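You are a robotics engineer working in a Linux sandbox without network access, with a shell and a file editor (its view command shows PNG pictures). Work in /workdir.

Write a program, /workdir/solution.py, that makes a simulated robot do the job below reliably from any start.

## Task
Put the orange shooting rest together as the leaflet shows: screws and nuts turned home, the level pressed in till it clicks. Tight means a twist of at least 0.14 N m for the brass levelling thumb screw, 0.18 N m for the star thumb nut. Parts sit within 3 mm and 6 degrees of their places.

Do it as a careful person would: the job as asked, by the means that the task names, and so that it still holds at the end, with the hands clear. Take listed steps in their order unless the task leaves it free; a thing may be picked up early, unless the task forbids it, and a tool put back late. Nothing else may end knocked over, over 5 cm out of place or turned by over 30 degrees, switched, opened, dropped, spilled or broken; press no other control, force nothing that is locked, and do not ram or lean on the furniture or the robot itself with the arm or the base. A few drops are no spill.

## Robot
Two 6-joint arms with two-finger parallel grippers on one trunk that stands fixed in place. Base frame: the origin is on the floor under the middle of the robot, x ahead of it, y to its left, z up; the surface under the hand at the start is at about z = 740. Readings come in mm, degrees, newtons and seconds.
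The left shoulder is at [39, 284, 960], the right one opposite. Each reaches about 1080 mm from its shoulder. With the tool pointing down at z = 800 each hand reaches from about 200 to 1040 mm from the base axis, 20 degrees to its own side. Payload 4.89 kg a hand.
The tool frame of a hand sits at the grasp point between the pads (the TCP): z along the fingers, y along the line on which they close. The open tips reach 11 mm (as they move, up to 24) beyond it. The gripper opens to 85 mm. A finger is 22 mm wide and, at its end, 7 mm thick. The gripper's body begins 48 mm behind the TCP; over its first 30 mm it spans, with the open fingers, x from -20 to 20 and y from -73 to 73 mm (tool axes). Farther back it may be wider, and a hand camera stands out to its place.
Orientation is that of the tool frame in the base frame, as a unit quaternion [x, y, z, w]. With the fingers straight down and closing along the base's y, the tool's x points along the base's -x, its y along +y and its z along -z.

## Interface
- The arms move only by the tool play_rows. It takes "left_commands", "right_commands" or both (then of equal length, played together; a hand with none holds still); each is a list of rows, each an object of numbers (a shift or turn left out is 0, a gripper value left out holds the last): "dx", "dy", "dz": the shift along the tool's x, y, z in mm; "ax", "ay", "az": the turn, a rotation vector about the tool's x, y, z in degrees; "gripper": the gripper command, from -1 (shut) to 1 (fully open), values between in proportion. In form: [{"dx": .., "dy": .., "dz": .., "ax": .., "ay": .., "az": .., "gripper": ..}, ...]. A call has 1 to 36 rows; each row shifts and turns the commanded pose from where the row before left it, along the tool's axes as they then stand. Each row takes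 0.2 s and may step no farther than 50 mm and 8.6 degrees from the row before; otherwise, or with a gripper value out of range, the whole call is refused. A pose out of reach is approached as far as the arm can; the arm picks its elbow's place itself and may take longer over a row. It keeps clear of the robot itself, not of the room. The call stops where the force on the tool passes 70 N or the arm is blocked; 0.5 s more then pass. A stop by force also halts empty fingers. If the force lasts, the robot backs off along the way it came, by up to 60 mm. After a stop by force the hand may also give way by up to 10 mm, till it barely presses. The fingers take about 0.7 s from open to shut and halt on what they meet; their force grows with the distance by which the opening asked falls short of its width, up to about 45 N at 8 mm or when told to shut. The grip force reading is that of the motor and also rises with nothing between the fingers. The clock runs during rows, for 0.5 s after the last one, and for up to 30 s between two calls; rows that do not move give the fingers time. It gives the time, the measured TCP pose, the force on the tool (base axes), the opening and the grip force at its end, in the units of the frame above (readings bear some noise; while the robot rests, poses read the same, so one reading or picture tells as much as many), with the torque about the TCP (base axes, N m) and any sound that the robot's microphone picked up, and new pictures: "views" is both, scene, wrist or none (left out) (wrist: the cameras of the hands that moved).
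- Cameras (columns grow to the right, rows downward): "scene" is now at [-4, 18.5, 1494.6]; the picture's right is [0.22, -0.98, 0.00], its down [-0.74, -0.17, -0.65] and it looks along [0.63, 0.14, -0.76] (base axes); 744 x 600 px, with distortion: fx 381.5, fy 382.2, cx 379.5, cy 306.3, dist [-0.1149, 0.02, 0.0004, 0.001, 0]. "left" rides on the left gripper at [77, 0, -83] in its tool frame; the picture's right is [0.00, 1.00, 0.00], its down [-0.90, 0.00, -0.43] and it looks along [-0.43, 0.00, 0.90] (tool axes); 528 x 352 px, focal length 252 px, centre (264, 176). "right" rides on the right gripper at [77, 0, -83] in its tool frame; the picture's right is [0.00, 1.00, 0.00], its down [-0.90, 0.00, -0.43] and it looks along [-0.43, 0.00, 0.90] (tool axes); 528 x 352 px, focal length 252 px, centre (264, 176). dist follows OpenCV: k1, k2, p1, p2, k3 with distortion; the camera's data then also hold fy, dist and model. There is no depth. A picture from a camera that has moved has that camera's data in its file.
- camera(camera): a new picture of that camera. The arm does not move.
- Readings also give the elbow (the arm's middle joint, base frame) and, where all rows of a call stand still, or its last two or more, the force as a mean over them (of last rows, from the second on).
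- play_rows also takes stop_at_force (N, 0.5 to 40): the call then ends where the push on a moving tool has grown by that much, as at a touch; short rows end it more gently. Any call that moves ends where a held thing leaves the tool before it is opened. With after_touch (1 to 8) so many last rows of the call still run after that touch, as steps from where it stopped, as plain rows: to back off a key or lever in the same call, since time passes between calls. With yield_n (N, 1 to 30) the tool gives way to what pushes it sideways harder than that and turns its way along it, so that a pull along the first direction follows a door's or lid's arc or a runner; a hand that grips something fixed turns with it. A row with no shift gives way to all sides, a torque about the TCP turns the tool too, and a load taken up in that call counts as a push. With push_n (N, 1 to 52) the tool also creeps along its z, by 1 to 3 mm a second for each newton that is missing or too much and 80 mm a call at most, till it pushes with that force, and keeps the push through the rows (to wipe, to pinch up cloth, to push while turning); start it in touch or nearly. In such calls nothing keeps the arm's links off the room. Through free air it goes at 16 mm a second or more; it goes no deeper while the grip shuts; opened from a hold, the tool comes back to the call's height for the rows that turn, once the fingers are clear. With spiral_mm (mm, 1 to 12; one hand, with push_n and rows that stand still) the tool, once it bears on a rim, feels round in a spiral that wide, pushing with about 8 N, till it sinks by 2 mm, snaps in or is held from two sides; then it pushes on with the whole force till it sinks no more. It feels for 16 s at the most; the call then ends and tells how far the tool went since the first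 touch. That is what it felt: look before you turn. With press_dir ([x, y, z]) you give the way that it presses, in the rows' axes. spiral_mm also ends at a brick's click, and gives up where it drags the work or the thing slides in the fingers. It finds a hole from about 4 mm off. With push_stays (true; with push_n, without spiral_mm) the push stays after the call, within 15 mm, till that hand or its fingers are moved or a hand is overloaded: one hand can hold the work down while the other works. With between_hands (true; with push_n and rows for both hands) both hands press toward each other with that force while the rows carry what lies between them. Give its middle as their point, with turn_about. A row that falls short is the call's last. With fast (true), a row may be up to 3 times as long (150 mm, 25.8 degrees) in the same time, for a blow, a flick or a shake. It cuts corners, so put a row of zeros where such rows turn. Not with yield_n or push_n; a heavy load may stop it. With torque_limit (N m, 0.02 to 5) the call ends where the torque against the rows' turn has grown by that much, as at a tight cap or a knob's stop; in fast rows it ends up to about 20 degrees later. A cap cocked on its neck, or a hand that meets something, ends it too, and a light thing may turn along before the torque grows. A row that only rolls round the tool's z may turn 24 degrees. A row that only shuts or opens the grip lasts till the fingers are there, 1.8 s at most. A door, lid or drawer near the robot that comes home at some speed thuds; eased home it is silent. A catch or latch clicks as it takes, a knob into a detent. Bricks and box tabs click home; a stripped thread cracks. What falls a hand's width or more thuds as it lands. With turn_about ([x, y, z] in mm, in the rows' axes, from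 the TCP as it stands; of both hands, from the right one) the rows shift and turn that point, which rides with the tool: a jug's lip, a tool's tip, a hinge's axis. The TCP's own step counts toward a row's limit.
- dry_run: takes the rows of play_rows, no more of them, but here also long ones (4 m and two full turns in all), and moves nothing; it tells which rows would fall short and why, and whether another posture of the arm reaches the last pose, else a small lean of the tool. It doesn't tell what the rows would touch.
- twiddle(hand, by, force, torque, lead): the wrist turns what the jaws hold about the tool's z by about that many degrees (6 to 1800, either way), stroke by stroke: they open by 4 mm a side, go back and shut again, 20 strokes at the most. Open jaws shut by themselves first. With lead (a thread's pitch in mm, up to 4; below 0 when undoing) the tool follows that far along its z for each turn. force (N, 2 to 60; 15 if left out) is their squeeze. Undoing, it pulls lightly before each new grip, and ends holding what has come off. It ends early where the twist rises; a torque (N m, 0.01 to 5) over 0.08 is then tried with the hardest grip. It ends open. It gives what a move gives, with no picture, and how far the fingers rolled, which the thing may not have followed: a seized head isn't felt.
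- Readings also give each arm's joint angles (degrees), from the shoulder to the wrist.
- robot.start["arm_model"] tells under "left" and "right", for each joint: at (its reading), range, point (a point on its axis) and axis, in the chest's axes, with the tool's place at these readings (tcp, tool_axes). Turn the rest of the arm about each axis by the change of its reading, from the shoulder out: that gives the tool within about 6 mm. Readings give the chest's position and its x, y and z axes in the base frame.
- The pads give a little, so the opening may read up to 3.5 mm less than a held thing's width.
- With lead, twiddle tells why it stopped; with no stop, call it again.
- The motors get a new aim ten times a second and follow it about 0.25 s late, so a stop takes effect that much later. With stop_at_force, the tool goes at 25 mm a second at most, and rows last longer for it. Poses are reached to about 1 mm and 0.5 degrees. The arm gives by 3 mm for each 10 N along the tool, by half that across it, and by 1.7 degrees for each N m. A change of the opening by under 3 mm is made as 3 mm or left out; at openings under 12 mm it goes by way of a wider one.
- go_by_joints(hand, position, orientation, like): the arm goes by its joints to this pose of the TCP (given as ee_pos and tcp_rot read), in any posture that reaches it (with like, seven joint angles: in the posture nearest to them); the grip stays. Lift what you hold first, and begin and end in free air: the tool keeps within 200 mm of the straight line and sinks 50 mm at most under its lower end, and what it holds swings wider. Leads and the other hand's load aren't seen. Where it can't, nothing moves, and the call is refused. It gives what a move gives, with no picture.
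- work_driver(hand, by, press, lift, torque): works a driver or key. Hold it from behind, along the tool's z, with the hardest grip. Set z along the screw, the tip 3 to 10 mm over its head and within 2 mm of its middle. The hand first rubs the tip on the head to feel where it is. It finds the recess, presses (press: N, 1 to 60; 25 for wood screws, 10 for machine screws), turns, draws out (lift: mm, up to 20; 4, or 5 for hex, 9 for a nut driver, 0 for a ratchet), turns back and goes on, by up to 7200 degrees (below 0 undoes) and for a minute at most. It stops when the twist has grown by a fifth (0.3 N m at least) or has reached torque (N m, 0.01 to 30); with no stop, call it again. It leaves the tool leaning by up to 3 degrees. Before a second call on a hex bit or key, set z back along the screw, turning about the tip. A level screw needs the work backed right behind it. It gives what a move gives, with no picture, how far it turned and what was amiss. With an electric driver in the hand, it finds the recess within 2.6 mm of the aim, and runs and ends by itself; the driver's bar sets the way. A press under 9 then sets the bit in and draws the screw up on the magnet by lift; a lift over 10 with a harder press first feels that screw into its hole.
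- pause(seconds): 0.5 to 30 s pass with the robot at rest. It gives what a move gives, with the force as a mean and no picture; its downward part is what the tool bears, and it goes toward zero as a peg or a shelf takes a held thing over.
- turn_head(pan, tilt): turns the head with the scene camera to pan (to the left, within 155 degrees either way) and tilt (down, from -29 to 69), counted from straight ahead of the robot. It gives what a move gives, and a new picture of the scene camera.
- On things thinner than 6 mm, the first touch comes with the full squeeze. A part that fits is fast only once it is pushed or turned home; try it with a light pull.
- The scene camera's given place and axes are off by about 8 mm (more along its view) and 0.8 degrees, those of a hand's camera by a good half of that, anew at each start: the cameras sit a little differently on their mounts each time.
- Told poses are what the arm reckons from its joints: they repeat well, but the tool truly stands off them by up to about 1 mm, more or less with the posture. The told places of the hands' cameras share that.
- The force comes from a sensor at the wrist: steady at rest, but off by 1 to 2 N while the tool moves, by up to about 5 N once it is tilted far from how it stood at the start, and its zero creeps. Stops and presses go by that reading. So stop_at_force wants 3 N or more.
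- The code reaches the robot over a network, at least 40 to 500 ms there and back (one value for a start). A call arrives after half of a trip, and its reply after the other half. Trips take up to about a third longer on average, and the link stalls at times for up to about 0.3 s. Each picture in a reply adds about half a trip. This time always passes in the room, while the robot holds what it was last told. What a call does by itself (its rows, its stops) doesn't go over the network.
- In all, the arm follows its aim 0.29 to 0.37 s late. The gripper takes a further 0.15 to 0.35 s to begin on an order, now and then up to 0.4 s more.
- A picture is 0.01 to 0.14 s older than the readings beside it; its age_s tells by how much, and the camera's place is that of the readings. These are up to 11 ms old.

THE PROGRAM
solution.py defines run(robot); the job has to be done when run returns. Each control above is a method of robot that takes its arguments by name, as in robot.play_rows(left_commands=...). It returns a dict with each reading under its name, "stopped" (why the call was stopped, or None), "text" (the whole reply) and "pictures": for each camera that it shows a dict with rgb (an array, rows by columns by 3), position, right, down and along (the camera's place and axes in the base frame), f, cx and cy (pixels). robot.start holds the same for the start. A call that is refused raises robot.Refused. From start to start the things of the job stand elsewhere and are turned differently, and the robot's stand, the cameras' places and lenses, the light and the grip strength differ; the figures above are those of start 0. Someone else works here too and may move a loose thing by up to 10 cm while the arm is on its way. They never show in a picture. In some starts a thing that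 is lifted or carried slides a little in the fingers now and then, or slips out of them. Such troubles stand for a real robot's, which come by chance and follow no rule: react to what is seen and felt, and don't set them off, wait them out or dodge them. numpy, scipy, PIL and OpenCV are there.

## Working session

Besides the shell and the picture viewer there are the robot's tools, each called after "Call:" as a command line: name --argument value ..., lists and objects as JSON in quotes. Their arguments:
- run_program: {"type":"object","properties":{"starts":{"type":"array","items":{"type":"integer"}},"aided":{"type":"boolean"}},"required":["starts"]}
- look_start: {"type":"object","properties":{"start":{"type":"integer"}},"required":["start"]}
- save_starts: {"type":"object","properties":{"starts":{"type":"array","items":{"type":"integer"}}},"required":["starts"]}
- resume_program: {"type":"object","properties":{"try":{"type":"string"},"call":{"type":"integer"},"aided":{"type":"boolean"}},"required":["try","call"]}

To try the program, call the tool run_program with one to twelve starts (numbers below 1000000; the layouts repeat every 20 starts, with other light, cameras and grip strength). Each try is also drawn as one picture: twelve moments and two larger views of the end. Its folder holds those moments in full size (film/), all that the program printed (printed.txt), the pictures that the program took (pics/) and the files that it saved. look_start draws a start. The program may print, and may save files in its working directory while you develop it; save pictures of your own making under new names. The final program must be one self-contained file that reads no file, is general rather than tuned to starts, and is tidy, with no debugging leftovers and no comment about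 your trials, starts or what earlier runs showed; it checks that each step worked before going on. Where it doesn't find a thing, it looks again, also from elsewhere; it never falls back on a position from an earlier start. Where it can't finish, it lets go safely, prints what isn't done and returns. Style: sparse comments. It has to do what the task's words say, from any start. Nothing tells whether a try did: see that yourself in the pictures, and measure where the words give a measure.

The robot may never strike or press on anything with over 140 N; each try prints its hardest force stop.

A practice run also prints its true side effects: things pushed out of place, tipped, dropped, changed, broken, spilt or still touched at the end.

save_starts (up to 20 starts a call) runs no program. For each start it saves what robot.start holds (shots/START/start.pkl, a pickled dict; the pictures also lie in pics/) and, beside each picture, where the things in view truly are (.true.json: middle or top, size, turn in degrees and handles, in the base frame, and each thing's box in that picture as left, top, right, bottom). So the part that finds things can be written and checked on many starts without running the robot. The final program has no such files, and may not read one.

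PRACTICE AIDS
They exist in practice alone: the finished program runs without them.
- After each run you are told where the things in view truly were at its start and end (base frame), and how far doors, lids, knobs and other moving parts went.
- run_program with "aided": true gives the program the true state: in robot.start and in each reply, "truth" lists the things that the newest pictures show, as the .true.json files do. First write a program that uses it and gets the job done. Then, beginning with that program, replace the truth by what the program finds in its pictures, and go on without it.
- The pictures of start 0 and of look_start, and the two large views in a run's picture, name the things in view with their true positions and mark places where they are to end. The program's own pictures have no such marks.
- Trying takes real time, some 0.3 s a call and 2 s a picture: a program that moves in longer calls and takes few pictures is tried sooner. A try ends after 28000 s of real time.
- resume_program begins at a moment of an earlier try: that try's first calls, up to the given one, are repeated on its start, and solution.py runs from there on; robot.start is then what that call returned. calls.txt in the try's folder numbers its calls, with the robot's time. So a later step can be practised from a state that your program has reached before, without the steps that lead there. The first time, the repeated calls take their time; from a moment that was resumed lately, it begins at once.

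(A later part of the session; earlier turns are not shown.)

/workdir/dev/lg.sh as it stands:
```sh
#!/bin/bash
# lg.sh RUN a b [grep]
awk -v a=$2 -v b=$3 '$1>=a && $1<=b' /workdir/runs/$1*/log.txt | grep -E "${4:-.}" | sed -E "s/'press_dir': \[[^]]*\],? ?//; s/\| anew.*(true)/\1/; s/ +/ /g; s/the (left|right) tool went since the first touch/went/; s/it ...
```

```bash
cd /workdir && W=190 dev/lg.sh 027*start106 700 900 'nut|TROUBLE|touch' | head -32; echo; W=200 dev/lg.sh 027*start110 0 9999 'ring|TROUBLE|stop_at_force.: 20' | sed -n '2,14p'
```

```text
720 2108 study nut kept 425 0.66 [-223.6 -355.4 2.6] tilt 91 yaw 66 | anew 425 0.66 [-223.6 -355.4 2.6] tilt 91 yaw 66 
720 2108 MOVE nut right w 14 lean 90 tilt 25>0 from [-223.6 -355.4 2.6] tilt 91 yaw 66 to [-141.6 -300. 14.4] tilt 90 yaw -135 
723 2122 reach nut q 0.61 [ 0.1 -0.7 -0.7] 
725 2128 . play r 21 {'stop_at_force': 4.0} [ 396.8 -271.2 777.6] F [-0.2 1.1 0. ] gap 27.7 STOP20 touch
726 2130 TROUBLE A setback: the fingers met something on the way to the nut.
763 2198 missing nut
768 2213 study nut kept -123 -0.25 [-14.2 25.4 137.7] tilt 70 yaw -169 | anew 0 0.00 [26.6 41.7 87.2] tilt 28 yaw -101 
778 2230 study nut kept -64 -0.39 [ 1.6 -48.9 104. ] tilt 100 yaw -110 | anew 42 0.28 [-24.5 -71.5 113.2] tilt 90 yaw 89 
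780 2235 study nut kept -64 -0.39 [ 1.6 -48.9 104. ] tilt 100 yaw -110 | anew 42 0.28 [-24.5 -71.5 113.2] tilt 90 yaw 89 
784 2241 study nut kept -7 -0.02 [-12.1 -6.9 111. ] tilt 162 yaw 172 | anew 29 0.35 [-2.9 15.7 55.5] tilt 18 yaw -69 
786 2243 study nut kept -21 -0.05 [-12.4 -7.2 111.6] tilt 162 yaw 172 | anew 53 0.31 [-2.3 16.2 59.8] tilt 22 yaw -60 
819 2296 study nut kept 415 0.63 [-410.7 -78. 21.4] tilt 180 yaw 136 | anew 424 0.64 [-410.7 -78.4 21.4] tilt 178 yaw 135 
819 2296 MOVE nut right w 14 lean 135 tilt 45>45 from [-410.7 -77.9 21. ] tilt 180 yaw 136 to [-135.3 -264.7 14.4] tilt 90 yaw -135 
822 2307 reach nut q 0.70 [-0.5 0.4 -0.2] 
833 2331 still nut q 0.64 [-0.2 -0.3 -0.2] [ 0. -0.2 0.2] 
835 2335 . play r 19 {'stop_at_force': 4.0} [ 484.2 -188.6 781.7] F [-0.3 -1.1 0.3] gap 14.1 STOP9 touch
842 2346 study nut kept 466 0.61 [-135.2 -262.8 13.9] tilt 90 yaw 45 | anew 467 0.61 [-135.2 -262.9 13.6] tilt 89 yaw 72 
842 2346 MOVE nut right w 28 lean 45 tilt 45>45 from [-135.2 -262.8 14.4] tilt 90 yaw 45 to [-120. -280. -0.] tilt 0 yaw -0 
845 2352 reach nut q 0.69 [ 0.6 -0.1 -0.7] 
855 2374 still nut q 0.29 [0.2 0.1 0.2] [-0. 0.7 0. ] 
855 2374 SLID? nut q 0.70 [-1.4 -0. -1.4] [-0.3 -1. 0.2] 
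858 2377 still nut q 0.71 [-0.3 0.1 -0.2] [-0. 0. 0.] 
860 2380 . play r 19 {'stop_at_force': 4.0} [ 492.6 -201. 793. ] F [-0.2 -0.2 0.4] gap 28.1 STOP8 touch
867 2391 study nut kept 331 0.55 [-120.4 -279.8 -0.3] tilt 1 yaw 70 | anew 357 0.58 [-120.3 -279.3 -0.3] tilt 2 yaw -4 
867 2391 MOVE nut right w 28 lean 0 tilt 2>1 from [-120.3 -279.3 -0.3] tilt 2 yaw -4 to [ 1.6 -67. 132.1] tilt 1 yaw 92 
870 2397 reach nut q 0.67 [ 0.5 0.2 -0.3] 
881 2417 still nut q 0.38 [-0.3 0.5 -0.2] [-0.3 -0.1 0.1] 
885 2424 . play r 30 {'stop_at_force': 4.0} [625.1 4. 940.2] F [-0.3 0.5 -0.2] gap 28.9 STOP14 touch

158 642 TROUBLE A setback: the screw slipped out of the fingers.
277 1010 study ring kept 896 0.79 [-44.9 215.2 10.4] tilt 1 yaw -0 | anew 897 0.80 [-44.9 215.2 10.4] tilt 1 yaw -17 
277 1010 MOVE ring left w 54 lean 0 tilt 1>0 from [-44.9 215.2 10.4] tilt 1 yaw 0 to [ 0. 0.4 55.7] tilt 0 yaw -0 
280 1014 reach ring q 0.82 [ 0.1 -0.2 -0.1] 
289 1030 . play l 8 {'stop_at_force': 20} [580.3 234.4 802.6] F [0.2 0. 0.3] gap 42.9 STOP8 the held thing left the tool
291 1033 TROUBLE A setback: the ring is stuck.
327 1086 missing ring
332 1098 study ring kept 888 0.78 [-45.1 214.9 10.6] tilt 1 yaw 0 | anew 893 0.79 [-45.1 214.9 10.6] tilt 1 yaw 130 
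332 1098 MOVE ring left w 54 lean 0 tilt 1>0 from [-45.1 214.9 10.6] tilt 1 yaw 0 to [ 0. 0.6 55.7] tilt 0 yaw -1 
335 1102 reach ring q 0.79 [-0.2 0. 0.1] 
345 1121 still ring q 0.71 [0.2 0.1 0.2] [0.3 0.2 0. ] 
356 1138 study ring kept 553 0.62 [ 0.4 0.9 56. ] tilt 1 yaw -0 | anew 552 0.63 [ 0.4 0.9 55.7] tilt 1 yaw -60 
356 1138 SEATED ring [ 0.4 0.9 56. ] tilt 1 yaw 0 misfit 0.8 0.5 [0.3 0.3 0.6] 
```

```bash
cd /workdir && W=165 dev/lg.sh 027*start112 0 9999 '===|cradle|TROUBLE|missing|drag|height' | awk '/step 7/{f=1} /step 8/{f=0} f' | head -70
```

```text
386 1338 === checkpoint step 7 call 386 pics 89 cpu 63 rss 388
391 1352 study cradle kept 2817 0.71 [ 83.3 -355.9 1.9] tilt 6 yaw -94 | anew 2814 0.70 [ 83.3 -355.9 1.9] tilt 6 yaw -94 
391 1352 MOVE cradle right w 57 lean 0 tilt 6>1 from [ 83.3 -355.9 1.9] tilt 6 yaw -94 to [ 0.3 0. 88.6] tilt 1 yaw 1 
394 1359 reach cradle q 0.79 [-0.4 1.3 1.7] 
404 1379 TROUBLE A setback: the cradle slipped out of the fingers.
441 1448 missing cradle
445 1470 study cradle kept 1682 0.46 [ 115.6 -363. -3.4] tilt 48 yaw 72 | anew 1358 0.32 [ 118.7 -362.7 -7.6] tilt 38 yaw -105 
445 1470 drag cradle right [ -0. -25.1 0. ] 15.0
458 1497 study cradle kept -1486 -0.37 [ 112.3 -386. -3.2] tilt 48 yaw 70 | anew 2522 0.62 [ 154. -405.8 -12. ] tilt 1 yaw 87 
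458 1497 MOVE cradle right w 57 lean 0 tilt 1>1 from [ 154. -405.8 -12. ] tilt 1 yaw 87 to [ 0. 0.3 88.6] tilt 1 yaw 1 
461 1504 reach cradle q 0.61 [-1.2 0.4 1.7] 
471 1528 still cradle q 0.36 [0.6 0.1 0.5] [0.1 0.2 0.1] 
475 1535 height 28.0 0 30
476 1537 height 6.6
477 1540 height -0.5
484 1550 study cradle kept 2044 0.55 [ 1. 0.4 88. ] tilt 1 yaw 1 | anew 2683 0.69 [ 0.8 0.4 88. ] tilt 0 yaw -179 
484 1550 SEATED cradle [ 0.8 0.4 88. ] tilt 0 yaw -179 misfit 9.0 179.7 [ 0.3 0.7 -0.3] 
520 1620 missing cradle
525 1643 study cradle kept -1057 -0.29 [-467.3 576.9 -5.3] tilt 16 yaw 179 | anew 377 0.13 [-468.9 586.4 -33.8] tilt 10 yaw 180 
527 1652 study cradle kept -1307 -0.26 [-467.1 576.7 -6.4] tilt 17 yaw 179 | anew 65 0.02 [-473. 572.5 -13.3] tilt 24 yaw -179 
531 1672 study cradle kept 92 0.03 [-465.4 577.8 -3.7] tilt 16 yaw 180 | anew 583 0.18 [-460.7 525.1 5.9] tilt 35 yaw 179 
533 1680 study cradle kept -396 -0.08 [-467. 578.1 -4.8] tilt 16 yaw -180 | anew 382 0.09 [-475.8 540.6 -16.6] tilt 2 yaw 180 
537 1688 study cradle kept -197 -0.06 [-466.3 297.4 -2.5] tilt 15 yaw -179 | anew 475 0.26 [-462.2 282.6 22.9] tilt 169 yaw -180 
539 1692 study cradle kept -212 -0.05 [-466.7 297.2 -2.3] tilt 14 yaw -179 | anew 832 0.27 [-468.9 275.8 29.2] tilt 179 yaw -180 
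549 1719 study cradle kept 698 0.32 [-449.8 508.5 35.8] tilt 157 yaw 180 | anew 528 0.29 [-458.5 533.2 26. ] tilt 165 yaw 179 
551 1722 study cradle kept 989 0.30 [-449.2 507.6 37.7] tilt 157 yaw 180 | anew 873 0.31 [-455.7 505. 26.3] tilt 160 yaw 180 
585 1797 study cradle kept -734 -0.26 [-476.8 511.8 21.1] tilt 99 yaw -11 | anew 177 0.06 [-466.5 482.6 -9.4] tilt 12 yaw 0 
589 1804 study cradle kept -677 -0.21 [-463.5 284.6 2.2] tilt 9 yaw 180 | anew 315 0.11 [-500.8 281.9 -2.3] tilt 32 yaw -180 
591 1811 study cradle kept -1333 -0.26 [-463.6 285.6 1.4] tilt 9 yaw 180 | anew 453 0.10 [-476.6 280.3 1. ] tilt 10 yaw -180 
624 1873 study cradle kept -836 -0.27 [69.5 -7.6 43.6] tilt 40 yaw 176 | anew 259 0.08 [38.3 -8.4 25.3] tilt 22 yaw -179 
626 1878 study cradle kept -1494 -0.32 [68.8 -7.2 42.4] tilt 39 yaw 176 | anew 241 0.05 [ 19.7 -18.2 66.9] tilt 27 yaw -0 
626 1878 drag cradle left [-21.7 12.6 0. ] 30.0
638 1919 study cradle kept 258 0.12 [-467.9 521.9 41.4] tilt 156 yaw 179 | anew 656 0.30 [-443. 523.9 42.1] tilt 152 yaw 180 
640 1924 study cradle kept 393 0.12 [-470.8 522.4 36.7] tilt 157 yaw 180 | anew 788 0.16 [-478.2 513.2 -19.5] tilt 34 yaw 180 
650 1944 study cradle kept 417 0.19 [-451. 453.2 33.9] tilt 160 yaw -180 | anew 382 0.13 [-477.9 457.8 -19.6] tilt 38 yaw -179 
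652 1950 study cradle kept 823 0.25 [-450.5 454.2 38.2] tilt 159 yaw 180 | anew 836 0.18 [-482.9 440.5 -16.9] tilt 45 yaw 180 
715 2084 study cradle kept -616 -0.20 [55.2 3.4 54.1] tilt 41 yaw -179 | anew 780 0.19 [ 13.5 -14.7 78.9] tilt 17 yaw -179 
717 2089 study cradle kept -1252 -0.28 [56.2 3.2 54. ] tilt 42 yaw -179 | anew 1861 0.30 [ 1.7 -9.2 88.9] tilt 1 yaw 0 
721 2096 study cradle kept -1597 -0.52 [79.2 0.9 33.2] tilt 41 yaw 180 | anew -556 -0.34 [51.9 5.2 8.8] tilt 40 yaw 173 
721 2096 MOVE cradle left w 57 lean 0 tilt 1>1 from [ 1.7 -9.2 88.9] tilt 1 yaw 0 to [-0.2 0.6 88.4] tilt 1 yaw 1 
725 2113 reach cradle q 0.43 [-1.1 -2.6 1.1] 
736 2133 still cradle q 0.42 [0. 0.4 0.1] [-0.4 -0. -0.6] 
739 2138 height 30.1 0 30
740 2140 height 30.0
741 2157 height 29.7
742 2159 TROUBLE A setback: the cradle did not go in.
747 2171 height 0.2 0.0 0.0
785 2237 missing
790 2249 study cradle kept 2089 0.44 [-300.5 134.2 -11.4] tilt 1 yaw 90 | anew 3550 0.82 [-309. 134.2 -11.5] tilt 0 yaw -89 
790 2249 MOVE cradle left w 57 lean 0 tilt 0>1 from [-309. 134.2 -11.5] tilt 0 yaw -89 to [-0.2 -0.5 88.7] tilt 1 yaw 1 
793 2259 reach cradle q 0.82 [-0.8 1.3 1.3] 
801 2279 still cradle q 0.65 [-0.2 -0.2 0. ] [0.1 0.1 0.2] 
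805 2291 height 0.4 0 30
812 2301 study cradle kept 2182 0.63 [ 0.6 -0.3 88.4] tilt 0 yaw 0 | anew 2190 0.63 [ 0.5 -0.4 88.4] tilt 0 yaw 0 
812 2301 SEATED cradle [ 0.6 -0.3 88.4] tilt 0 yaw 0 misfit 0.9 1.1 [-0. -0.6 -0.1] 
```

```bash
cd /workdir && wc -l src/*.py dev/wrap.py && cat src/f_look.py && cat src/d_arm.py
```

```text
   271 src/a_geom.py
   307 src/b_models.py
   384 src/c_vision.py
   272 src/d_arm.py
   226 src/e_plan.py
   200 src/f_look.py
   451 src/g_job.py
   109 dev/wrap.py
  2220 total


# ---------------------------------------------------------------- finding things

GLIMPSED, SEEN, LIKELY, SURE = 0.15, 0.27, 0.42, 0.48


class Lookout:
    """Moves the cameras about to find the bench and the parts."""

    def __init__(self, robot, world, arms):
        self.robot, self.world, self.arms = robot, world, arms

    def use(self, arm):
        for other in self.arms:
            if other is not arm:
                other.park()
        return arm

    def spot_bench(self):
        picture = self.robot.start['pictures']['scene']
        for pan, tilt in ((0, 50), (25, 45), (-25, 45), (0, 35), (0, 60)):
            bench, match = spot_tripod(picture)
            if match > 0.55:
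                return bench
            picture = self.robot.turn_head(pan=pan, tilt=tilt)['pictures']['scene']
        raise Trouble('the tripod base is nowhere to be seen')

    def set_grey(self, arm, views):
        solids = self.world.fixed + self.world.base.solids + self.world.holders.solids
        board = [v.image[v.expect(solids).behind[v.index] == 'board'] for v in views]
        arm.grey = 2 * np.log(np.median([np.median(b, 0) for b in board if len(b)], 0))

    def tour(self, arm, stops):
        views = [self.use(arm).view(apply(self.world.bench, target), *side) for target, *side in stops]
        return [v for v in views if v]

    def overview(self, arm, twist=0, edges=False):
        """Pictures of this arm's half of the table."""
        stops = [(-200, 110, 0), (-200, 350, 20), (20, 340, -20), (0, 140, -40), (40, 190, 60)]
        stops += [(-330, 130, 0), (-330, 430, 0)] * edges
        return self.tour(arm, [((x, y * arm.side, 0), 330, 15 + abs(twist) / 4, (azimuth + twist) * arm.side)
                               for x, y, azimuth in stops])

    def overviews(self, twist=0):
        return [view for arm in self.arms for view in self.overview(arm, twist, edges=True)]

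    def set_up(self):
        """Finds the bench, calibrates the cameras on it, and finds the parts."""
        world, hub = self.world, (-15, 0, 35)
        world.set_bench(self.spot_bench())
        world.unseen = [box(-420, 150, -480, 560, TABLE, 100, None).moved(world.bench)]
        first = self.tour(self.arms[0], [(hub, 300, 25, 0), (hub, 300, 25, -60)])
        if not first:
            raise Trouble('the tripod base is out of reach')
        self.set_grey(self.arms[0], first)
        poses = np.array([world.bench @ turn(Z, yaw) for yaw in (-4, -2, 0, 2, 4)])
        offsets = np.mgrid[-60:61:3, -60:61:3, :1].reshape(3, -1).T
        scores = sweep(TRIPOD, poses, offsets, [v.expect(world.fixed[:3]) for v in first], 3)
        world.set_bench(leaders(poses, offsets, scores, 1)[0])
        close, wide = [], list(first)
        for arm in self.arms:
            sides = ((230, 40, -60), (230, 25, -140), (230, 40, 40), (230, 10, 100), (300, 25, 0))
            close += self.tour(arm, [(hub, distance, pitch, azimuth * arm.side) for distance, pitch, azimuth in sides])
            wide += close[-1:] + self.overview(arm)
        world.set_bench(calibrate(self.arms, [v.expect([], 16) for v in set(close + wide)], world.bench))
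        for arm in self.arms:
            self.set_grey(arm, [v for v in close if v.arm is arm])
            arm.note(arm.reply)
            arm.aim = shift(*arm.bias) @ arm.aim
        world.unseen = []
        self.survey([v.afresh() for v in wide])

    def review(self):
        """Looks where the base and the loose parts have got to after a mishap."""
        self.find_base()
        self.survey(self.overviews())

    def stayed(self, part, wide):
        """Whether pictures from afar show the part where it is believed to be."""
        if part.pose is None:
            return False
        solids = self.world.solids([part])
        views = showing([view.expect(solids) for view in wide], part.centre, 3)
        return bool(views) and best_fit(part.kind.shape, [part.pose], views, spread=(2, 2, 1, 1, 1, 2))[2] > SEEN

    def survey(self, wide):
        """Finds the loose parts in pictures from afar, and looks closely for those that aren't plain to see."""
        missing = {p: p.pose for p in self.world.parts if not p.fast and not self.stayed(p, wide)}
        trace('missing', *[p.name for p in missing])
        for part in missing:
            part.put(None)
        doubtful = []
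        for name in SIGNS:
            parts = [part for part in missing if part.name == name]
            found = self.guesses(parts, wide) + [(None, 0)] * len(parts) if parts else []
            for part, (pose, quality) in zip(parts, found):
                part.put(pose if quality > LIKELY or missing[part] is None else missing[part])
                doubtful += [part] * int(quality < SURE)
        for part in doubtful:
            with contextlib.suppress(Lost):
                self.find(part, wide)

    def taken(self, pose, parts):
        """Whether one of these parts would lie where something else is known to be."""
        kind = parts[0].kind
        points = apply(pose, kind.points)
        others = [s for p in self.world.parts if p not in parts and (p.kind is kind or not p.fast) for s in p.solids]
        return np.mean(clearance(points, others, 2) < 0.8) > 0.45 or np.mean(clearance(points, self.world.fixed, 2) < -4) > 0.3

    def guesses(self, parts, views, near=None):
        """Poses for these parts of one kind, with their quality, the best first."""
        kind, world, found = parts[0].kind, self.world, []
        for view in views:
            view.expect(world.solids(parts))
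        stands = [apply(world.bench, np.add(stand[:3], kind.shape.centre)) for stand in STANDS.get(kind.name, [])]
        points = list(candidates(kind, views, world, len(parts) + 4, near))
        points = points + stands if kind.name == 'screw' else stands + points
        cradle = world.named('cradle')[0]
        if cradle.fast and not world.named('bag')[0].fast:
            points += [apply(cradle.pose, (x, y, 50)) for x in (-11, 11) for y in range(-66, 67, 22)]
        for point in points:
            chosen = showing(views, point, 3)
            if chosen:
                span = max(12, kind.shape.radius / 3)
                pose, _, quality = recognise(kind, chosen, point, span, world, kind.name in ('jaw', 'cradle'))
                twins = [f for f in found if kind.misfit(pose, f[0])[0] < 18]
                if quality > 0.15 and not self.taken(pose, parts) and all(f[1] < quality for f in twins):
                    found = [f for f in found if all(f is not t for t in twins)] + [(pose, quality)]
            if sum(f[1] > SURE for f in found) >= len(parts):
                break
        return sorted(found, key=lambda f: -f[1])

    def close_ups(self, point, distance, count, subject, earlier=()):
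        views = []
        for arm in sorted(self.arms, key=lambda a: norm(a.base - point) - 60 * a.busy):
            while len(views) < count and (view := self.use(arm).view_anew(point, distance, [*earlier, *views], subject)):
                views.append(view)
        return views

    def find_base(self):
        """Looks where the tripod base stands, in case it has been pushed."""
        base = self.world.base
        views = [view.expect(self.world.solids([base])) for view in self.close_ups(base.centre, 280, 3, base)]
        if views:
            poses = np.array([base.pose @ turn(Z, yaw) for yaw in range(-20, 21, 2)])
            offsets = np.mgrid[-51:52:3, -51:52:3, :1].reshape(3, -1).T
            starts = [base.pose] + leaders(poses, offsets, sweep(TRIPOD, poses, offsets, views, 3), 2)
            pose, _, quality = best_fit(TRIPOD, starts, views, spread=(3, 3, 0.1, 0.02, 0.02, 2), frame=base.pose)
            trace('guide', TRIPOD, views[-1], pose, quality, base.pose, base.pose)
            if quality > SEEN:
                base.put(pose)

    def study(self, part, guess):
        """Looks closely where the part may be. Gives the quality of the best fit there, its pose and the views."""
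        part.put(guess)
        kind, views = part.kind, []
        distance = 150 + 0.65 * max(0, np.ptp(kind.shape.corners, axis=0).max() - 50)
        for count in (2, 1):
            views += self.close_ups(part.centre, distance, count, part, views)
            if not views:
                return 0, guess, views
            for view in views:
                view.expect(self.world.solids([part]))
            anew = recognise(kind, views, part.centre, max(12, kind.shape.radius / 4), self.world)
            kept = best_fit(kind.shape, [guess], views, spread=(2, 2, 2, 0.7, 0.7, 2))
            trace('kept', part, views, kept, anew)
            pose, _, quality = kept if kept[1] > anew[1] - 0.06 * abs(anew[1]) else anew
            if not 0.08 < quality < LIKELY:
                break
        return 0 if self.taken(pose, [part]) else quality, self.world.settled(kind, pose), views

    def likeliest(self, part, views, near=None):
        return [pose for pose, _ in self.guesses([part], views, near)[:3]] if views else []

    def leads(self, part, wide):
        """Lists of poses where the part may be: where it was, in the wide views, around where it was, anywhere."""
        last = None if part.pose is None else part.centre
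        yield [] if last is None else [part.pose]
        yield self.likeliest(part, wide)
        yield [] if last is None else self.likeliest(part, self.close_ups(last, 300, 3, part), last)
        for twist in (0, 70, -70):
            yield self.likeliest(part, self.overviews(twist))

    def find(self, part, wide=(), unmoved=SEEN):
        """Gets a close look at the part. The longer the search, the less sure a fit has to be."""
        last, best = part.pose, (0, None, [])
        for guesses, needed in zip(self.leads(part, wide), (LIKELY, LIKELY, 0.37, 0.32, SEEN, SEEN)):
            for guess in guesses:
                best = max(best, self.study(part, guess), key=lambda fit: fit[0])
                if guess is last and best[0] > 0 and part.kind.misfit(best[1], last)[0] < 4:
                    needed = unmoved
                if best[0] >= LIKELY:
                    break
            if best[0] >= needed:
                part.put(best[1])
                part.views = best[2]
                return
            part.put(None)
        raise Lost('the %s is nowhere to be seen' % part.name)


# ---------------------------------------------------------------- the arms

class Trouble(Exception):
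    """A step didn't work out and has to be tried again."""


class Lost(Trouble):
    """A search of the whole table didn't turn up a part."""


class NoGrip(Trouble):
    """A part lies where the fingers can't take it."""


class Arm:
    """One arm with its gripper and camera."""

    UPPER, FORE, OFFSET, WRIST, TOOL = 425.0, 392.0, 134.0, 100.0, 242.0
    LOW, HIGH = np.array([-100, -60, 16, -10, 22, -171]), np.array([100, 100, 146, 215, 158, 171])
    DETOURS = ((None, 0), (0, 0), (40, 0), (90, 0), (150, 0), (40, 70), (90, 70), (150, 70), (150, 150), (220, 150))

    def __init__(self, robot, name, world):
        self.robot, self.name, self.world = robot, name, world
        self.side = 1 if name == 'left' else -1
        self.base = np.add(robot.start['chest position'], robot.start['arm_model'][name]['point'][0])
        self.mount, self.bias, self.grey = np.eye(4), np.zeros(3), np.zeros(3)
        self.held, self.hold, self.grip, self.sounds = None, None, None, []
        self.note(robot.start)
        self.aim = self.pose
        self.home = self.forward(np.array([[-55, -8, 108, 100, 90, -30]]))[0][0]
        self.body = [rod(215, 700, 1450, None, *self.base[:2] * (1, -1)), rod(130, 0, 1600, None),
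                     rod(150, self.home[2, 3] - 30, 1500, None, *self.home[:2, 3] * (1, -1))]
        self.failures = []

    def note(self, reply):
        self.reply = reply
        self.pose = shift(*self.bias + reply[self.name + '_ee_pos'])
        self.pose[:3, :3] = Rotation.from_quat(reply[self.name + '_tcp_rot']).as_matrix()
        self.gap = reply[self.name + '_finger_gap']
        self.force, self.torque = np.array(reply[self.name + '_wrist_force']), np.array(reply[self.name + '_wrist_torque'])
        self.sounds += re.findall('heard: (.*)', reply['text'])
        self.joints = np.delete(reply[self.name + '_joint angles'], 2)
        return reply

    def call(self, control, **arguments):
        try:
            return getattr(self.robot, control)(**arguments)
        except self.robot.Refused as refusal:
            raise Trouble('the robot refused %s: %s' % (control, refusal)) from None

    def forward(self, joints):
        """Tool poses, and points along the links, for rows of joint angles."""
        q = np.radians(joints).T[..., None]
        heading, pitch, lean = -self.side * q[0], q[1] + q[2] - q[3], self.side * (q[4] - np.pi / 2)
        u, v = np.cos(heading) * X + np.sin(heading) * Y, np.cos(heading) * Y - np.sin(heading) * X
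        elbow = self.base + self.UPPER * (np.sin(q[1]) * u + np.cos(q[1]) * Z)
        end = elbow + self.FORE * (np.sin(q[1] + q[2]) * u + np.cos(q[1] + q[2]) * Z)
        bend = end - self.side * self.OFFSET * v
        out = np.cos(pitch) * u - np.sin(pitch) * Z
        wrist = bend + self.WRIST * out
        z = np.sin(lean) * v - np.cos(lean) * np.cross(out, v)
        x = -np.cos(q[5]) * out + self.side * np.sin(q[5]) * np.cross(z, out)
        poses = np.tile(np.eye(4), (len(joints), 1, 1))
        poses[:, :3] = np.stack([x, np.cross(z, x), z, wrist + self.TOOL * z], -1)
        links = [elbow + k * (end - elbow) for k in (0, 0.25, 0.5, 0.75, 1)] + [(end + bend) / 2, bend, wrist]
        return poses, np.stack(links, 1)

    def inverse(self, poses):
        """Joint angles in the elbow-up posture, and by how many degrees they keep within their ranges."""
        x, z = poses[:, :3, 0], poses[:, :3, 2]
        wrist = poses[:, :3, 3] - self.TOOL * z - self.base
        heading = np.arctan2(wrist[:, 1], wrist[:, 0]) + self.side * np.arcsin(
            self.OFFSET / np.maximum(norm(wrist[:, :2]), self.OFFSET))
        u = np.cos(heading)[:, None] * X + np.sin(heading)[:, None] * Y
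        v = np.cross(Z, u)
        out = unit(np.cross(z, v))
        bend = wrist - self.WRIST * out
        r, h = np.sum(bend * u, 1), bend[:, 2]
        elbow = np.arccos(np.clip((r * r + h * h - self.UPPER ** 2 - self.FORE ** 2) / (2 * self.UPPER * self.FORE), -1, 1))
        shoulder = np.arctan2(r, h) - np.arctan2(self.FORE * np.sin(elbow), self.UPPER + self.FORE * np.cos(elbow))
        pitch = np.arctan2(-out[:, 2], np.sum(out * u, 1))
        lean = np.arcsin(np.clip(np.sum(z * v, 1), -1, 1))
        roll = np.arctan2(self.side * np.sum(x * np.cross(z, out), 1), -np.sum(x * out, 1))
        joints = np.degrees(np.stack([-self.side * heading, shoulder, elbow, shoulder + elbow - pitch,
                                      np.pi / 2 + self.side * lean, roll], 1))
        return joints, np.minimum(joints - self.LOW, self.HIGH - joints).min(1)

    def room(self, poses, gap, solids, within=12.0, load=None):
        """The least clearance of hand, links and load at each pose."""
        (points, needs), solids = hand_points(round(gap)), solids + self.body
        if load is not None:
            points, needs = np.vstack([points, load]), np.r_[needs, np.zeros(len(load))]
        room = (clearance(carried(poses, points), solids, within + 4) - needs).min(1)
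        links = self.forward(self.inverse(poses)[0])[1]
        return np.minimum(np.minimum(room, clearance(links, solids, within + 68).min(1) - 68), within)

    def route(self, goal):
        """Poses that lead to the goal clear of all that is known, or None."""
        solids, load = self.world.solids([self.held]), None
        if self.held:
            load = apply(self.hold, self.held.kind.points)
        ends = np.array([self.pose, goal])
        allowed = np.minimum(self.room(ends, self.gap, solids, 15, load) - 1, 14)
        if allowed[1] < -1.5:
            return None
        top = max(self.pose[2, 3], goal[2, 3])
        best, widest = None, -np.inf
        for rise, back in self.DETOURS:
            stops = list(ends)
            if rise is not None:
                stops[1:1] = [shift(*unit((self.base - T[:3, 3]) * (1, 1, 0)) * back) @ shift(z=top + rise - T[2, 3]) @ T
                              for T in ends]
            path = self.through(np.array(stops))
            if path is not None:
                away = norm(path[:, None, :3, 3] - ends[:, :3, 3])
                room = self.room(path, self.gap, solids, 15, load)
                spare = (room - np.minimum((allowed + 0.15 * away).min(1), 14)).min()
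                if spare >= 0:
                    return path
                if spare > widest and room.min() >= min(allowed.min(), 6):
                    best, widest = path, spare
        return best

    def through(self, stops):
        """Closely spaced poses along straight lines in joint space."""
        joints, margin = self.inverse(stops)
        if (margin[1:] < 0).any():
            return None
        errors = np.array([inv(a) @ b for a, b in zip(self.forward(joints)[0], stops)])
        path = []
        for i in range(len(stops) - 1):
            line = self.forward(np.linspace(joints[i], joints[i + 1], 12))[0]
            length = norm(np.diff(line[:, :3, 3], axis=0)).max() * 11
            turned = max(norm(rotvec(inv(a) @ b)) for a, b in zip(line, line[1:])) * 11
            count = int(np.ceil(max(length / 20, turned / 4)))
            if count:
                path += list(self.forward(np.linspace(joints[i], joints[i + 1], count + 1)[1:])[0][:-1]) + [stops[i + 1]]
        return np.array(path or [stops[-1]])

    def rows(self, poses):
        rows = []
        for a, b in zip([self.aim] + list(poses), poses):
            step = inv(a) @ b
            rows.append(dict(zip(('dx', 'dy', 'dz', 'ax', 'ay', 'az'), map(float, (*step[:3, 3], *rotvec(step))))))
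        return rows

    def play(self, rows, **options):
        """Plays rows and keeps track of the commanded pose that the next ones count from."""
        self.note(self.call('play_rows', **{self.name + '_commands': rows}, **options))
        for row in rows:
            step = [row.get(k, 0) for k in ('dx', 'dy', 'dz', 'ax', 'ay', 'az')]
            self.aim = self.aim @ shift(*step[:3]) @ turn(step[3:])
        lag = inv(self.aim) @ self.pose
        trust = 1 if self.reply['stopped'] or 'push_n' in options or norm(lag[:3, 3]) > 15 else 0.3
        self.aim = self.aim @ shift(*lag[:3, 3] * trust) @ turn(rotvec(lag) * trust)
        if self.held and self.gap < min(self.grip.width / 2, 2.5):
            self.lose()
        return self.reply

    def lose(self):
        """Takes note that the held part is gone; it is first looked for right below."""
        part, self.held = self.held, None
        part.put(self.world.lowered(part.kind, self.pose @ self.hold))
        raise Trouble('the %s slipped out of the fingers' % part.name)

    def travel(self, goal):
        """Goes to a pose through free air."""
        for _ in range(4):
            path = self.route(goal)
            if path is None:
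                raise Trouble('no clear way for the %s arm' % self.name)
            path = list(path if self.held else path[::-2][::-1])
            while path and not self.play(self.rows(path[:36]))['stopped']:
                path = path[36:]
            if self.reply['stopped'] or norm(self.force) > 20:
                self.line(shift(*unit(self.force) * 10 + 15 * Z) @ self.pose, 8)
                raise Trouble('the %s arm met something on its way' % self.name)
            if norm(self.pose[:3, 3] - goal[:3, 3]) < 4 and norm(rotvec(inv(self.pose) @ goal)) < 2:
                return
        raise Trouble('the %s arm did not arrive' % self.name)

    def line(self, goal, step=15.0, **options):
        """Goes straight to a pose nearby; tells whether the move was stopped."""
        way, twist = goal[:3, 3] - self.aim[:3, 3], rotvec(inv(self.aim) @ goal)
        count = int(np.clip(np.ceil(max(norm(way) / step, norm(twist) / 5)), 1, 36))
        poses = [shift(*way * k) @ self.aim @ turn(twist * k) for k in np.arange(1, count + 1) / count]
        return self.play(self.rows(poses), **options)['stopped']

    def settle(self, goal):
        for _ in range(3):
            self.line(goal)
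            if norm(self.pose[:3, 3] - goal[:3, 3]) < 0.5:
                break

    def feel(self, way, steps, force=4.0):
        """Goes on along a direction by these steps, until it touches something; tells whether it did."""
        for first in range(0, len(steps), 36):
            poses = [shift(*way * d) @ self.aim for d in np.cumsum(steps[first:first + 36])]
            if self.play(self.rows(poses), stop_at_force=force)['stopped']:
                return True
        return False

    def push(self, force, count=2, way=np.zeros(3), **options):
        """Bears straight down with this force for some rows, which may take it along a way."""
        rows = self.rows([shift(*way * k / count) @ self.aim for k in range(1, count + 1)]) if way.any() else [{}] * count
        self.play(rows, push_n=force, press_dir=[float(k) for k in -Z @ self.aim[:3, :3]], **options)

    def twiddle(self, **options):
        self.note(self.call('twiddle', hand=self.name, **options))
        self.aim = self.pose
        return self.reply

    def look(self):
        return View(self.call('camera', camera=self.name)['pictures'][self.name], self)

    def open(self, gap):
        self.play([{'gripper': float(np.clip(2 * gap / OPEN - 1, -1, 1))}])

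    def height_over(self, place):
        """How far the held part is above a place."""
        return (self.pose @ self.hold)[2, 3] - place.pose[2, 3]

    @property
    def busy(self):
        return norm(self.pose[:3, 3] - self.home[:3, 3]) > 10

    def park(self):
        if self.busy:
            self.travel(self.home)

    def viewpoints(self, target, distance, subject=None):
        """Clear tool poses that point the camera at the target, with their pitch, azimuth and blocked share."""
        grid = np.array(list(itertools.product((10, 25, 40, 52), range(-180, 180, 20))), float)
        poses = np.array([shift(*target) @ turn(Z, azimuth) @ turn(Y, -pitch) @ DOWN @ turn(Z, 90) @ shift(z=-distance)
                          @ turn(X, -5) @ inv(CAMERA) for pitch, azimuth in grid])
        good = self.inverse(poses)[1] > 3
        if good.any():
            good[good] = np.min([self.room(poses[good], gap, self.world.solids(), 16) for gap in (self.gap, OPEN)], 0) > 15
        others = Shape([s for s in self.world.solids([subject]) if (s.normals @ target > s.offsets).any()])
        marks = target + 10 * np.array([Z, X + Z, Z - X, Y + Z, Z - Y])
        blocked = np.array([others.hides(marks, (T @ CAMERA)[:3, 3]).mean() for T in poses[good]])
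        return poses[good], *grid[good].T, blocked

    def view(self, target, distance, pitch, azimuth):
        """Takes a picture of the target from about this side."""
        poses, pitches, azimuths, _ = self.viewpoints(target, distance)
        return self.visit(poses, abs(pitches - pitch) / 10 + abs((azimuths - azimuth + 180) % 360 - 180) / 30)

    def view_anew(self, target, distance, earlier, subject=None):
        """Takes a picture of the target from a side that the earlier views don't cover."""
        for farther in (0, 50, 110):
            poses, pitches, _, blocked = self.viewpoints(target, distance + farther, subject)
            if len(poses) > 3:
                break
        if not len(poses):
            return None
        apart = [angle((poses @ CAMERA)[:, :3, 3] - target, v.eye - target) for v in earlier] or [42 - abs(pitches - 25)]
        effort = abs(self.inverse(poses)[0] - self.joints).max(1)
        return self.visit(poses, effort / 12 + 60 * blocked - np.minimum(np.min(apart, 0), 42))

    def visit(self, poses, costs):
        for pose in poses[np.argsort(costs)[:4]]:
            try:
                self.travel(pose)
                if self.gap < OPEN - 5:
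                    self.open(OPEN)
                return self.look()
            except Trouble:
                continue
        return None
```

```bash
cd /workdir && cat dev/wrap.py && cat dev/s4.py && cat dev/x4.py && cat build.sh final.sh
```

```text
# ================= dev wrapper
import pickle,os,time,glob,traceback,copy
np.set_printoptions(precision=1,suppress=True,linewidth=200)
CALLS=open('calls.pkl','wb'); LOG=open('log.txt','w',buffering=1); os.makedirs('dbg',exist_ok=True); os.makedirs('ck',exist_ok=True)
class Spy:
    Refused=Exception
    def __init__(s,r): s.r=r; s.start=r.start; s.n=0; s.t=r.start['time']; s.truth=r.start.get('truth'); s.Refused=r.Refused; s.pics=0
    def __getattr__(s,name):
        f=getattr(s.r,name)
        def call(**k):
            try: r=f(**k)
            except s.r.Refused as e: log('REFUSED',name,e); raise
            s.n+=1; s.t=r.get('time',s.t)
            if r.get('truth'): s.truth=r['truth']
            pickle.dump((s.n,name,k,{a:b for a,b in r.items() if a not in('pictures',)},[(a.aim,a.hold if a.held else None) for a in JOB.arms]),CALLS); CALLS.flush()
            if name=='camera': s.pics+=1; return r
            h='left' if 'left_commands' in k or k.get('hand')=='left' else 'right'
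            rows=k.get(h+'_commands',[]); o={a:(np.round(b,2).tolist() if isinstance(b,list) else b) for a,b in k.items() if 'commands' not in a}
            extra=' | '.join(l for l in r['text'].split('\n') if l.strip() and not re.match(r'(time|left_|right_|chest|head|truth|\w+ joints allow|stops so far)',l))
            extra=re.sub(r'stopped in row (\d+) \(\w+ hand\):',r'STOP\1',extra).replace('the force on the tool changed by as much as was asked','touch'); extra=re.sub(r'; the commanded pose[^|]*','',extra)
            if o.get('stop_at_force') and not r['stopped']: return r
            if o or r['stopped'] or extra or "'gripper': -1" in str(rows):
                log('   .',name[:4],h[0],len(rows),o or '',np.array(r[h+'_ee_pos']),'F',np.array(r[h+'_wrist_force']),'gap',r[h+'_finger_gap'],extra[:330])
            return r
        return call
SPY=None; JOB=None
def log(*a): print('%d %.0f'%(SPY.n,SPY.t),*a,file=LOG)
_print=print
def print(*a,**k):
    if 'file' in k: _print(*a,**k)
    else: _print(*a); log('TROUBLE',*a)
def overlay(v,items,centre,k=2,box=(360,300)):
    im=cv2.resize((255*np.clip(v.image[:,:,::-1],0,1)**1.5).astype(np.uint8),None,fx=k,fy=k,interpolation=cv2.INTER_CUBIC)
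    for sh,T in items:
        P,uv=v.outline(sh,T)[:2]
        for p,s in zip((uv+.5)*k-.5,v.sees(P)):
            if 0<p[0]<im.shape[1] and 0<p[1]<im.shape[0]: cv2.circle(im,(int(round(p[0])),int(round(p[1]))),1,(0,255,0) if s else (255,0,255),-1)
    c=np.clip(v.project(np.array(centre,float))[0]*k,0,v.size*k-1)
    return np.ascontiguousarray(cv2.getRectSubPix(im,box,tuple(map(float,c)))[::-1,::-1])
def shot(tag,v,sh,T,c=None):
    im=overlay(v,[(sh,T)],apply(T,sh.centre) if c is None else c,2 if sh.radius<45 or c is not None else 1)
    cv2.putText(im,'%d %s'%(SPY.n,tag),(3,14),0,0.5,(0,255,255),1)
    n=len(os.listdir('dbg')); cv2.imwrite('dbg/%04d_%03d_%s.jpg'%(SPY.n,n,tag.replace(' ','_')),im)
NAME=dict(base='xx',holders='xx',screw='levelling',level='spirit',ring='thrust ring',wheel='height wheel',column='column',cradle='cradle',jaw='jaw',washer='washer',nut='thumb nut',bag='bag',pin='stop pin')
def truth_of(part,T):
    k=part.kind; c=apply(T,(k.shape.corners.min(0)+k.shape.corners.max(0))/2)
    ts=[t for t in SPY.truth or [] if NAME[part.name] in t['name']]
    if not ts: return ''
    t=min(ts,key=lambda t:norm(c-t['centre'])); return 'true d%s tilt %d/%.0f yaw %d'%(c-t['centre'],t['tilt'],angle(T[:3,2],Z),t['yaw'])
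def brief(T):
    L=inv(JOB.world.bench)@T; return '%s tilt %.0f yaw %.0f'%(L[:3,3],angle(L[:3,2],Z),np.degrees(np.arctan2(L[1,0],L[0,0])))
def delta(T,E,frame):
    D=inv(frame)@T@inv(E)@frame; return '%s %s'%(D[:3,3],rotvec(D))
def trace(what,*a):
    if what=='reach':
        p,v,T,q=a; log('reach',p.name,'q %.2f'%q,T[:3,3]-p.pose[:3,3],truth_of(p,T)); shot('reach '+p.name,v,p.kind.shape,T)
    elif what=='hold':
        p,v,s,f,E,fr=a; log('still',p.name,'q %.2f'%s[2],delta(s[0],E,fr),truth_of(p,s[0])); shot('still '+p.name,v,p.kind.shape,s[0])
        if f[2]>s[2]+.05: log('SLID?',p.name,'q %.2f'%f[2],delta(f[0],E,fr),truth_of(p,f[0])); shot('slid '+p.name,v,p.kind.shape,f[0])
    elif what=='guide':
        sh,v,T,q,E,fr=a; log(what,delta(T,E,fr),'q %.2f'%q if q else ''); shot(what,v,sh,T,fr[:3,3]+(0,0,15))
    elif what=='move':
        m,o=a; log('MOVE',m.part.name,m.arm.name,'w %.0f lean %d'%(m.grip.width,m.grip.lean),'tilt %.0f>%.0f'%(angle(m.take[:3,2],-Z),angle(m.leave[:3,2],-Z)),'from',brief(m.part.pose),'to',brief(m.place.pose),'BLOCKED by '+o.name if o else ''); pickle.dump((m.arm.name,m.part.name,m.take,m.leave,m.grip.width,JOB.world.bench,[(p.name,p.pose,p.fast) for p in JOB.world.parts]),open('ck/move%04d.pk'%SPY.n,'wb'))
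    elif what=='seated':
        p,pl=a; log('SEATED',p.name,brief(p.pose),'misfit %.1f %.1f'%p.kind.misfit(p.pose,pl.pose),(inv(pl.pose)@p.pose)[:3,3],truth_of(p,p.pose))
    elif what=='kept':
        p,V,k,n=a; log('  study',p.name,'kept %.0f %.2f'%k[1:],brief(k[0]),'| anew %.0f %.2f'%n[1:],brief(n[0]),truth_of(p,k[0]))
    elif what=='trouble': log('TROUBLE',*a)
    else: log(what,*[round(x,1) if isinstance(x,float) else x for x in a])
_rec=recognise
def recognise(kind,views,centre,span,world,thorough=True):
    T,e,q=_rec(kind,views,centre,span,world,thorough); near=min(norm(v.eye-centre) for v in views)<260
    if near:
        for v in views: shot('rec %s %.2f'%(kind.name,q),v,kind.shape,T)
    return T,e,q
def save(job,i):
    W=job.world
    st=dict(i=i,n=SPY.n,t=SPY.t,bench=W.bench,parts=[(p.name,p.pose,p.fast) for p in W.parts],arms=[(a.mount,a.bias,a.grey,a.aim) for a in job.arms],key=[a.reply[a.name+'_ee_pos'] for a in job.arms])
    pickle.dump(st,open('ck/%04d.pkl'%SPY.n,'wb')); log('=== checkpoint step',i,'call',SPY.n,'pics',SPY.pics,'cpu %.0f'%time.process_time(),'rss %.0f'%(__import__('resource').getrusage(0).ru_maxrss/1024))
def restore(job):
    r=job.robot.start; best=None
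    for f in glob.glob('/workdir/runs/*/ck/*.pkl'):
        st=pickle.load(open(f,'rb')); d=abs(st['t']-r['time'])*.05+sum(norm(np.subtract(k,r[a.name+'_ee_pos'])) for k,a in zip(st['key'],job.arms))
        if best is None or d<best[0]: best=d,st,f
    d,st,f=best; SPY.n=st['n']; log('restored',f,d); job.world.set_bench(st['bench'])
    P=job.world.parts[-len(st['parts']):]
    for p,(n,T,seat) in zip(P,st['parts']): p.put(T); p.fast=seat
    for p in P:
        if p.fast and p.name not in('base','holders'): job.world.named([s[1] for s in STEPS if s[0]==p.name][0])[0].riders.append(p)
    for a,(m,b,g,aim) in zip(job.arms,st['arms']): a.mount,a.bias,a.grey=m,b,g; a.note(r); a.aim=aim
    return st['i']
TEST=None
def run(robot):
    global SPY,JOB
    SPY=Spy(robot); job=JOB=Job(SPY)
    try:
        if robot.start['time']>1: first=restore(job)
        else:
            job.lookout.set_up(); first=FIRST
            log('bench',job.world.bench[:3,3],*[np.r_[a.mount[:3,3],rotvec(a.mount),a.bias] for a in job.arms])
        if TEST: TEST(job)
        for i,step in enumerate(job.seats):
            if first<=i<LAST:
                save(job,i); job.fit(*step)
        save(job,min(LAST,16))
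    except Exception: log(traceback.format_exc()[-1500:]); print('FAILED')
    job.withdraw()
from off import *
for run in ('028_start106','028_start111','027_start107','027_start101','027_start110'):
    C=allcalls(run); J=job_for(int(run[-3:])); d=glob.glob('/workdir/runs/%s*'%run)[0]
    cams=[k for k,c in C.items() if c[1]=='camera']
    fs=sorted((g for g in glob.glob(d+'/pics/*.json') if '/000_' not in g and 'true' not in g),key=lambda g:int(g.split('/')[-1].split('_')[0]))
    st=pickle.load(open(sorted(glob.glob(d+'/ck/0*.pkl'))[0],'rb'))
    for arm,cal in zip(J.arms,st['arms']):
        A,b,P=[],[],[]
        for n,f in zip(cams,fs):
            if C[n][2]['camera']!=arm.name: continue
            k=n
            while C[k][1]=='camera': k-=1
            arm.note(C[k][3]); A.append(np.c_[arm.pose[:3,:3],np.eye(3)]); b.append(pose_of(json.load(open(f)))[:3,3]-arm.pose[:3,3]); P.append(arm.pose[:3,3])
        A,b=np.vstack(A),np.concatenate(b); x=np.linalg.lstsq(A,b,rcond=None)[0]; r=(b-A@x).reshape(-1,3)
        print(run,arm.name,'tool',x[:3],'world',x[3:],'resid',r.std(0),'| calibrated bias',cal[1])
print(open(fs[5]).read()[:600])

def TEST(job):
    W=job.world
    def probe(tag,arm,part,H):
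        v=arm.look(); E=arm.pose@H; sh=part.kind.shape; c=apply(E,sh.centre)
        ts=[t for t in SPY.truth or [] if 'washer' in t['name']]
        t=min(ts,key=lambda t:norm(c-t['centre'])) if ts else None
        v.expect(W.solids([part])); v.likelihoods['white']=v.likelihood('steel')
        grip=placed(arm.pose,c); sight=unit((c-v.eye)@grip[:3,:3]*(1,0,1)); across=np.cross(Y,sight); fr=grip@swing(Z,across)
        f=best_fit(sh,[shift(*d*fr[:3,2])@E for d in (-3,-1.5,0,1.5,3)],[v],spread=(0.05,1,3,1,2,1),frame=fr,reaches=(3,2,2))
        log('PROBE',tag,'true',((t['centre']-c)@grip[:3,:3]) if t else '', 'tilt',t and t['tilt'],'seen across %.1f'%((apply(f[0],sh.centre)-c)@fr[:3,2]),'true across %.1f'%((t['centre']-c)@fr[:3,2] if t else 99),'q %.2f'%f[2],'gap',arm.gap)
    for k in range(4):
        for part in W.named('washer'):
            try:
                job.lookout.find(part)
                home=min((Place(shift(*s[:3]),W.holders,s[3]) for s in STANDS['washer']),key=lambda p:norm(p.pose[:3,3]-part.centre))
                m=plan(job.arms,part,[home],W); a=m.arm
                job.reach(m); H=a.hold.copy(); a.open(m.grip.width+3); probe('before',a,part,H); a.open(0); z0=a.pose[2,3]; probe('shut  ',a,part,H)
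                a.feel(Z,[1.5]*4+[4]*4,20); a.failures.pop(); probe('lifted',a,part,H); T=a.pose.copy()
                a.travel(placed(turn(Z,90 if k%2 else -90)@T,apply(W.bench,(0,-60,175)))); probe('there ',a,part,H)
                job.leave(a,home,m.take,checked=False); log('PROBE dz %.1f'%(a.pose[2,3]-z0)); job.let_go(a)
            except Trouble as e:
                log('PROBE trouble',e); job.recover()
#!/bin/bash
# dev build: ./build.sh [LAST]
cd /workdir; (echo "import os; os.environ['OMP_NUM_THREADS']=os.environ['OPENBLAS_NUM_THREADS']='1'"; cat src/[a-z]_*.py dev/wrap.py; echo "FIRST=${1:-0}; LAST=${2:-99}"; [ -n "$3" ] && cat $3) > solution.py; python -m py_compile solution.py && echo built
#!/bin/bash
cd /workdir; cat src/[a-z]_*.py | grep -vE '^\s*trace\(' > solution.py; python -m py_compile solution.py && echo built; python -m pyflakes solution.py 2>/dev/null; awk 'length>125' solution.py | wc -l; wc -l solution.py
```

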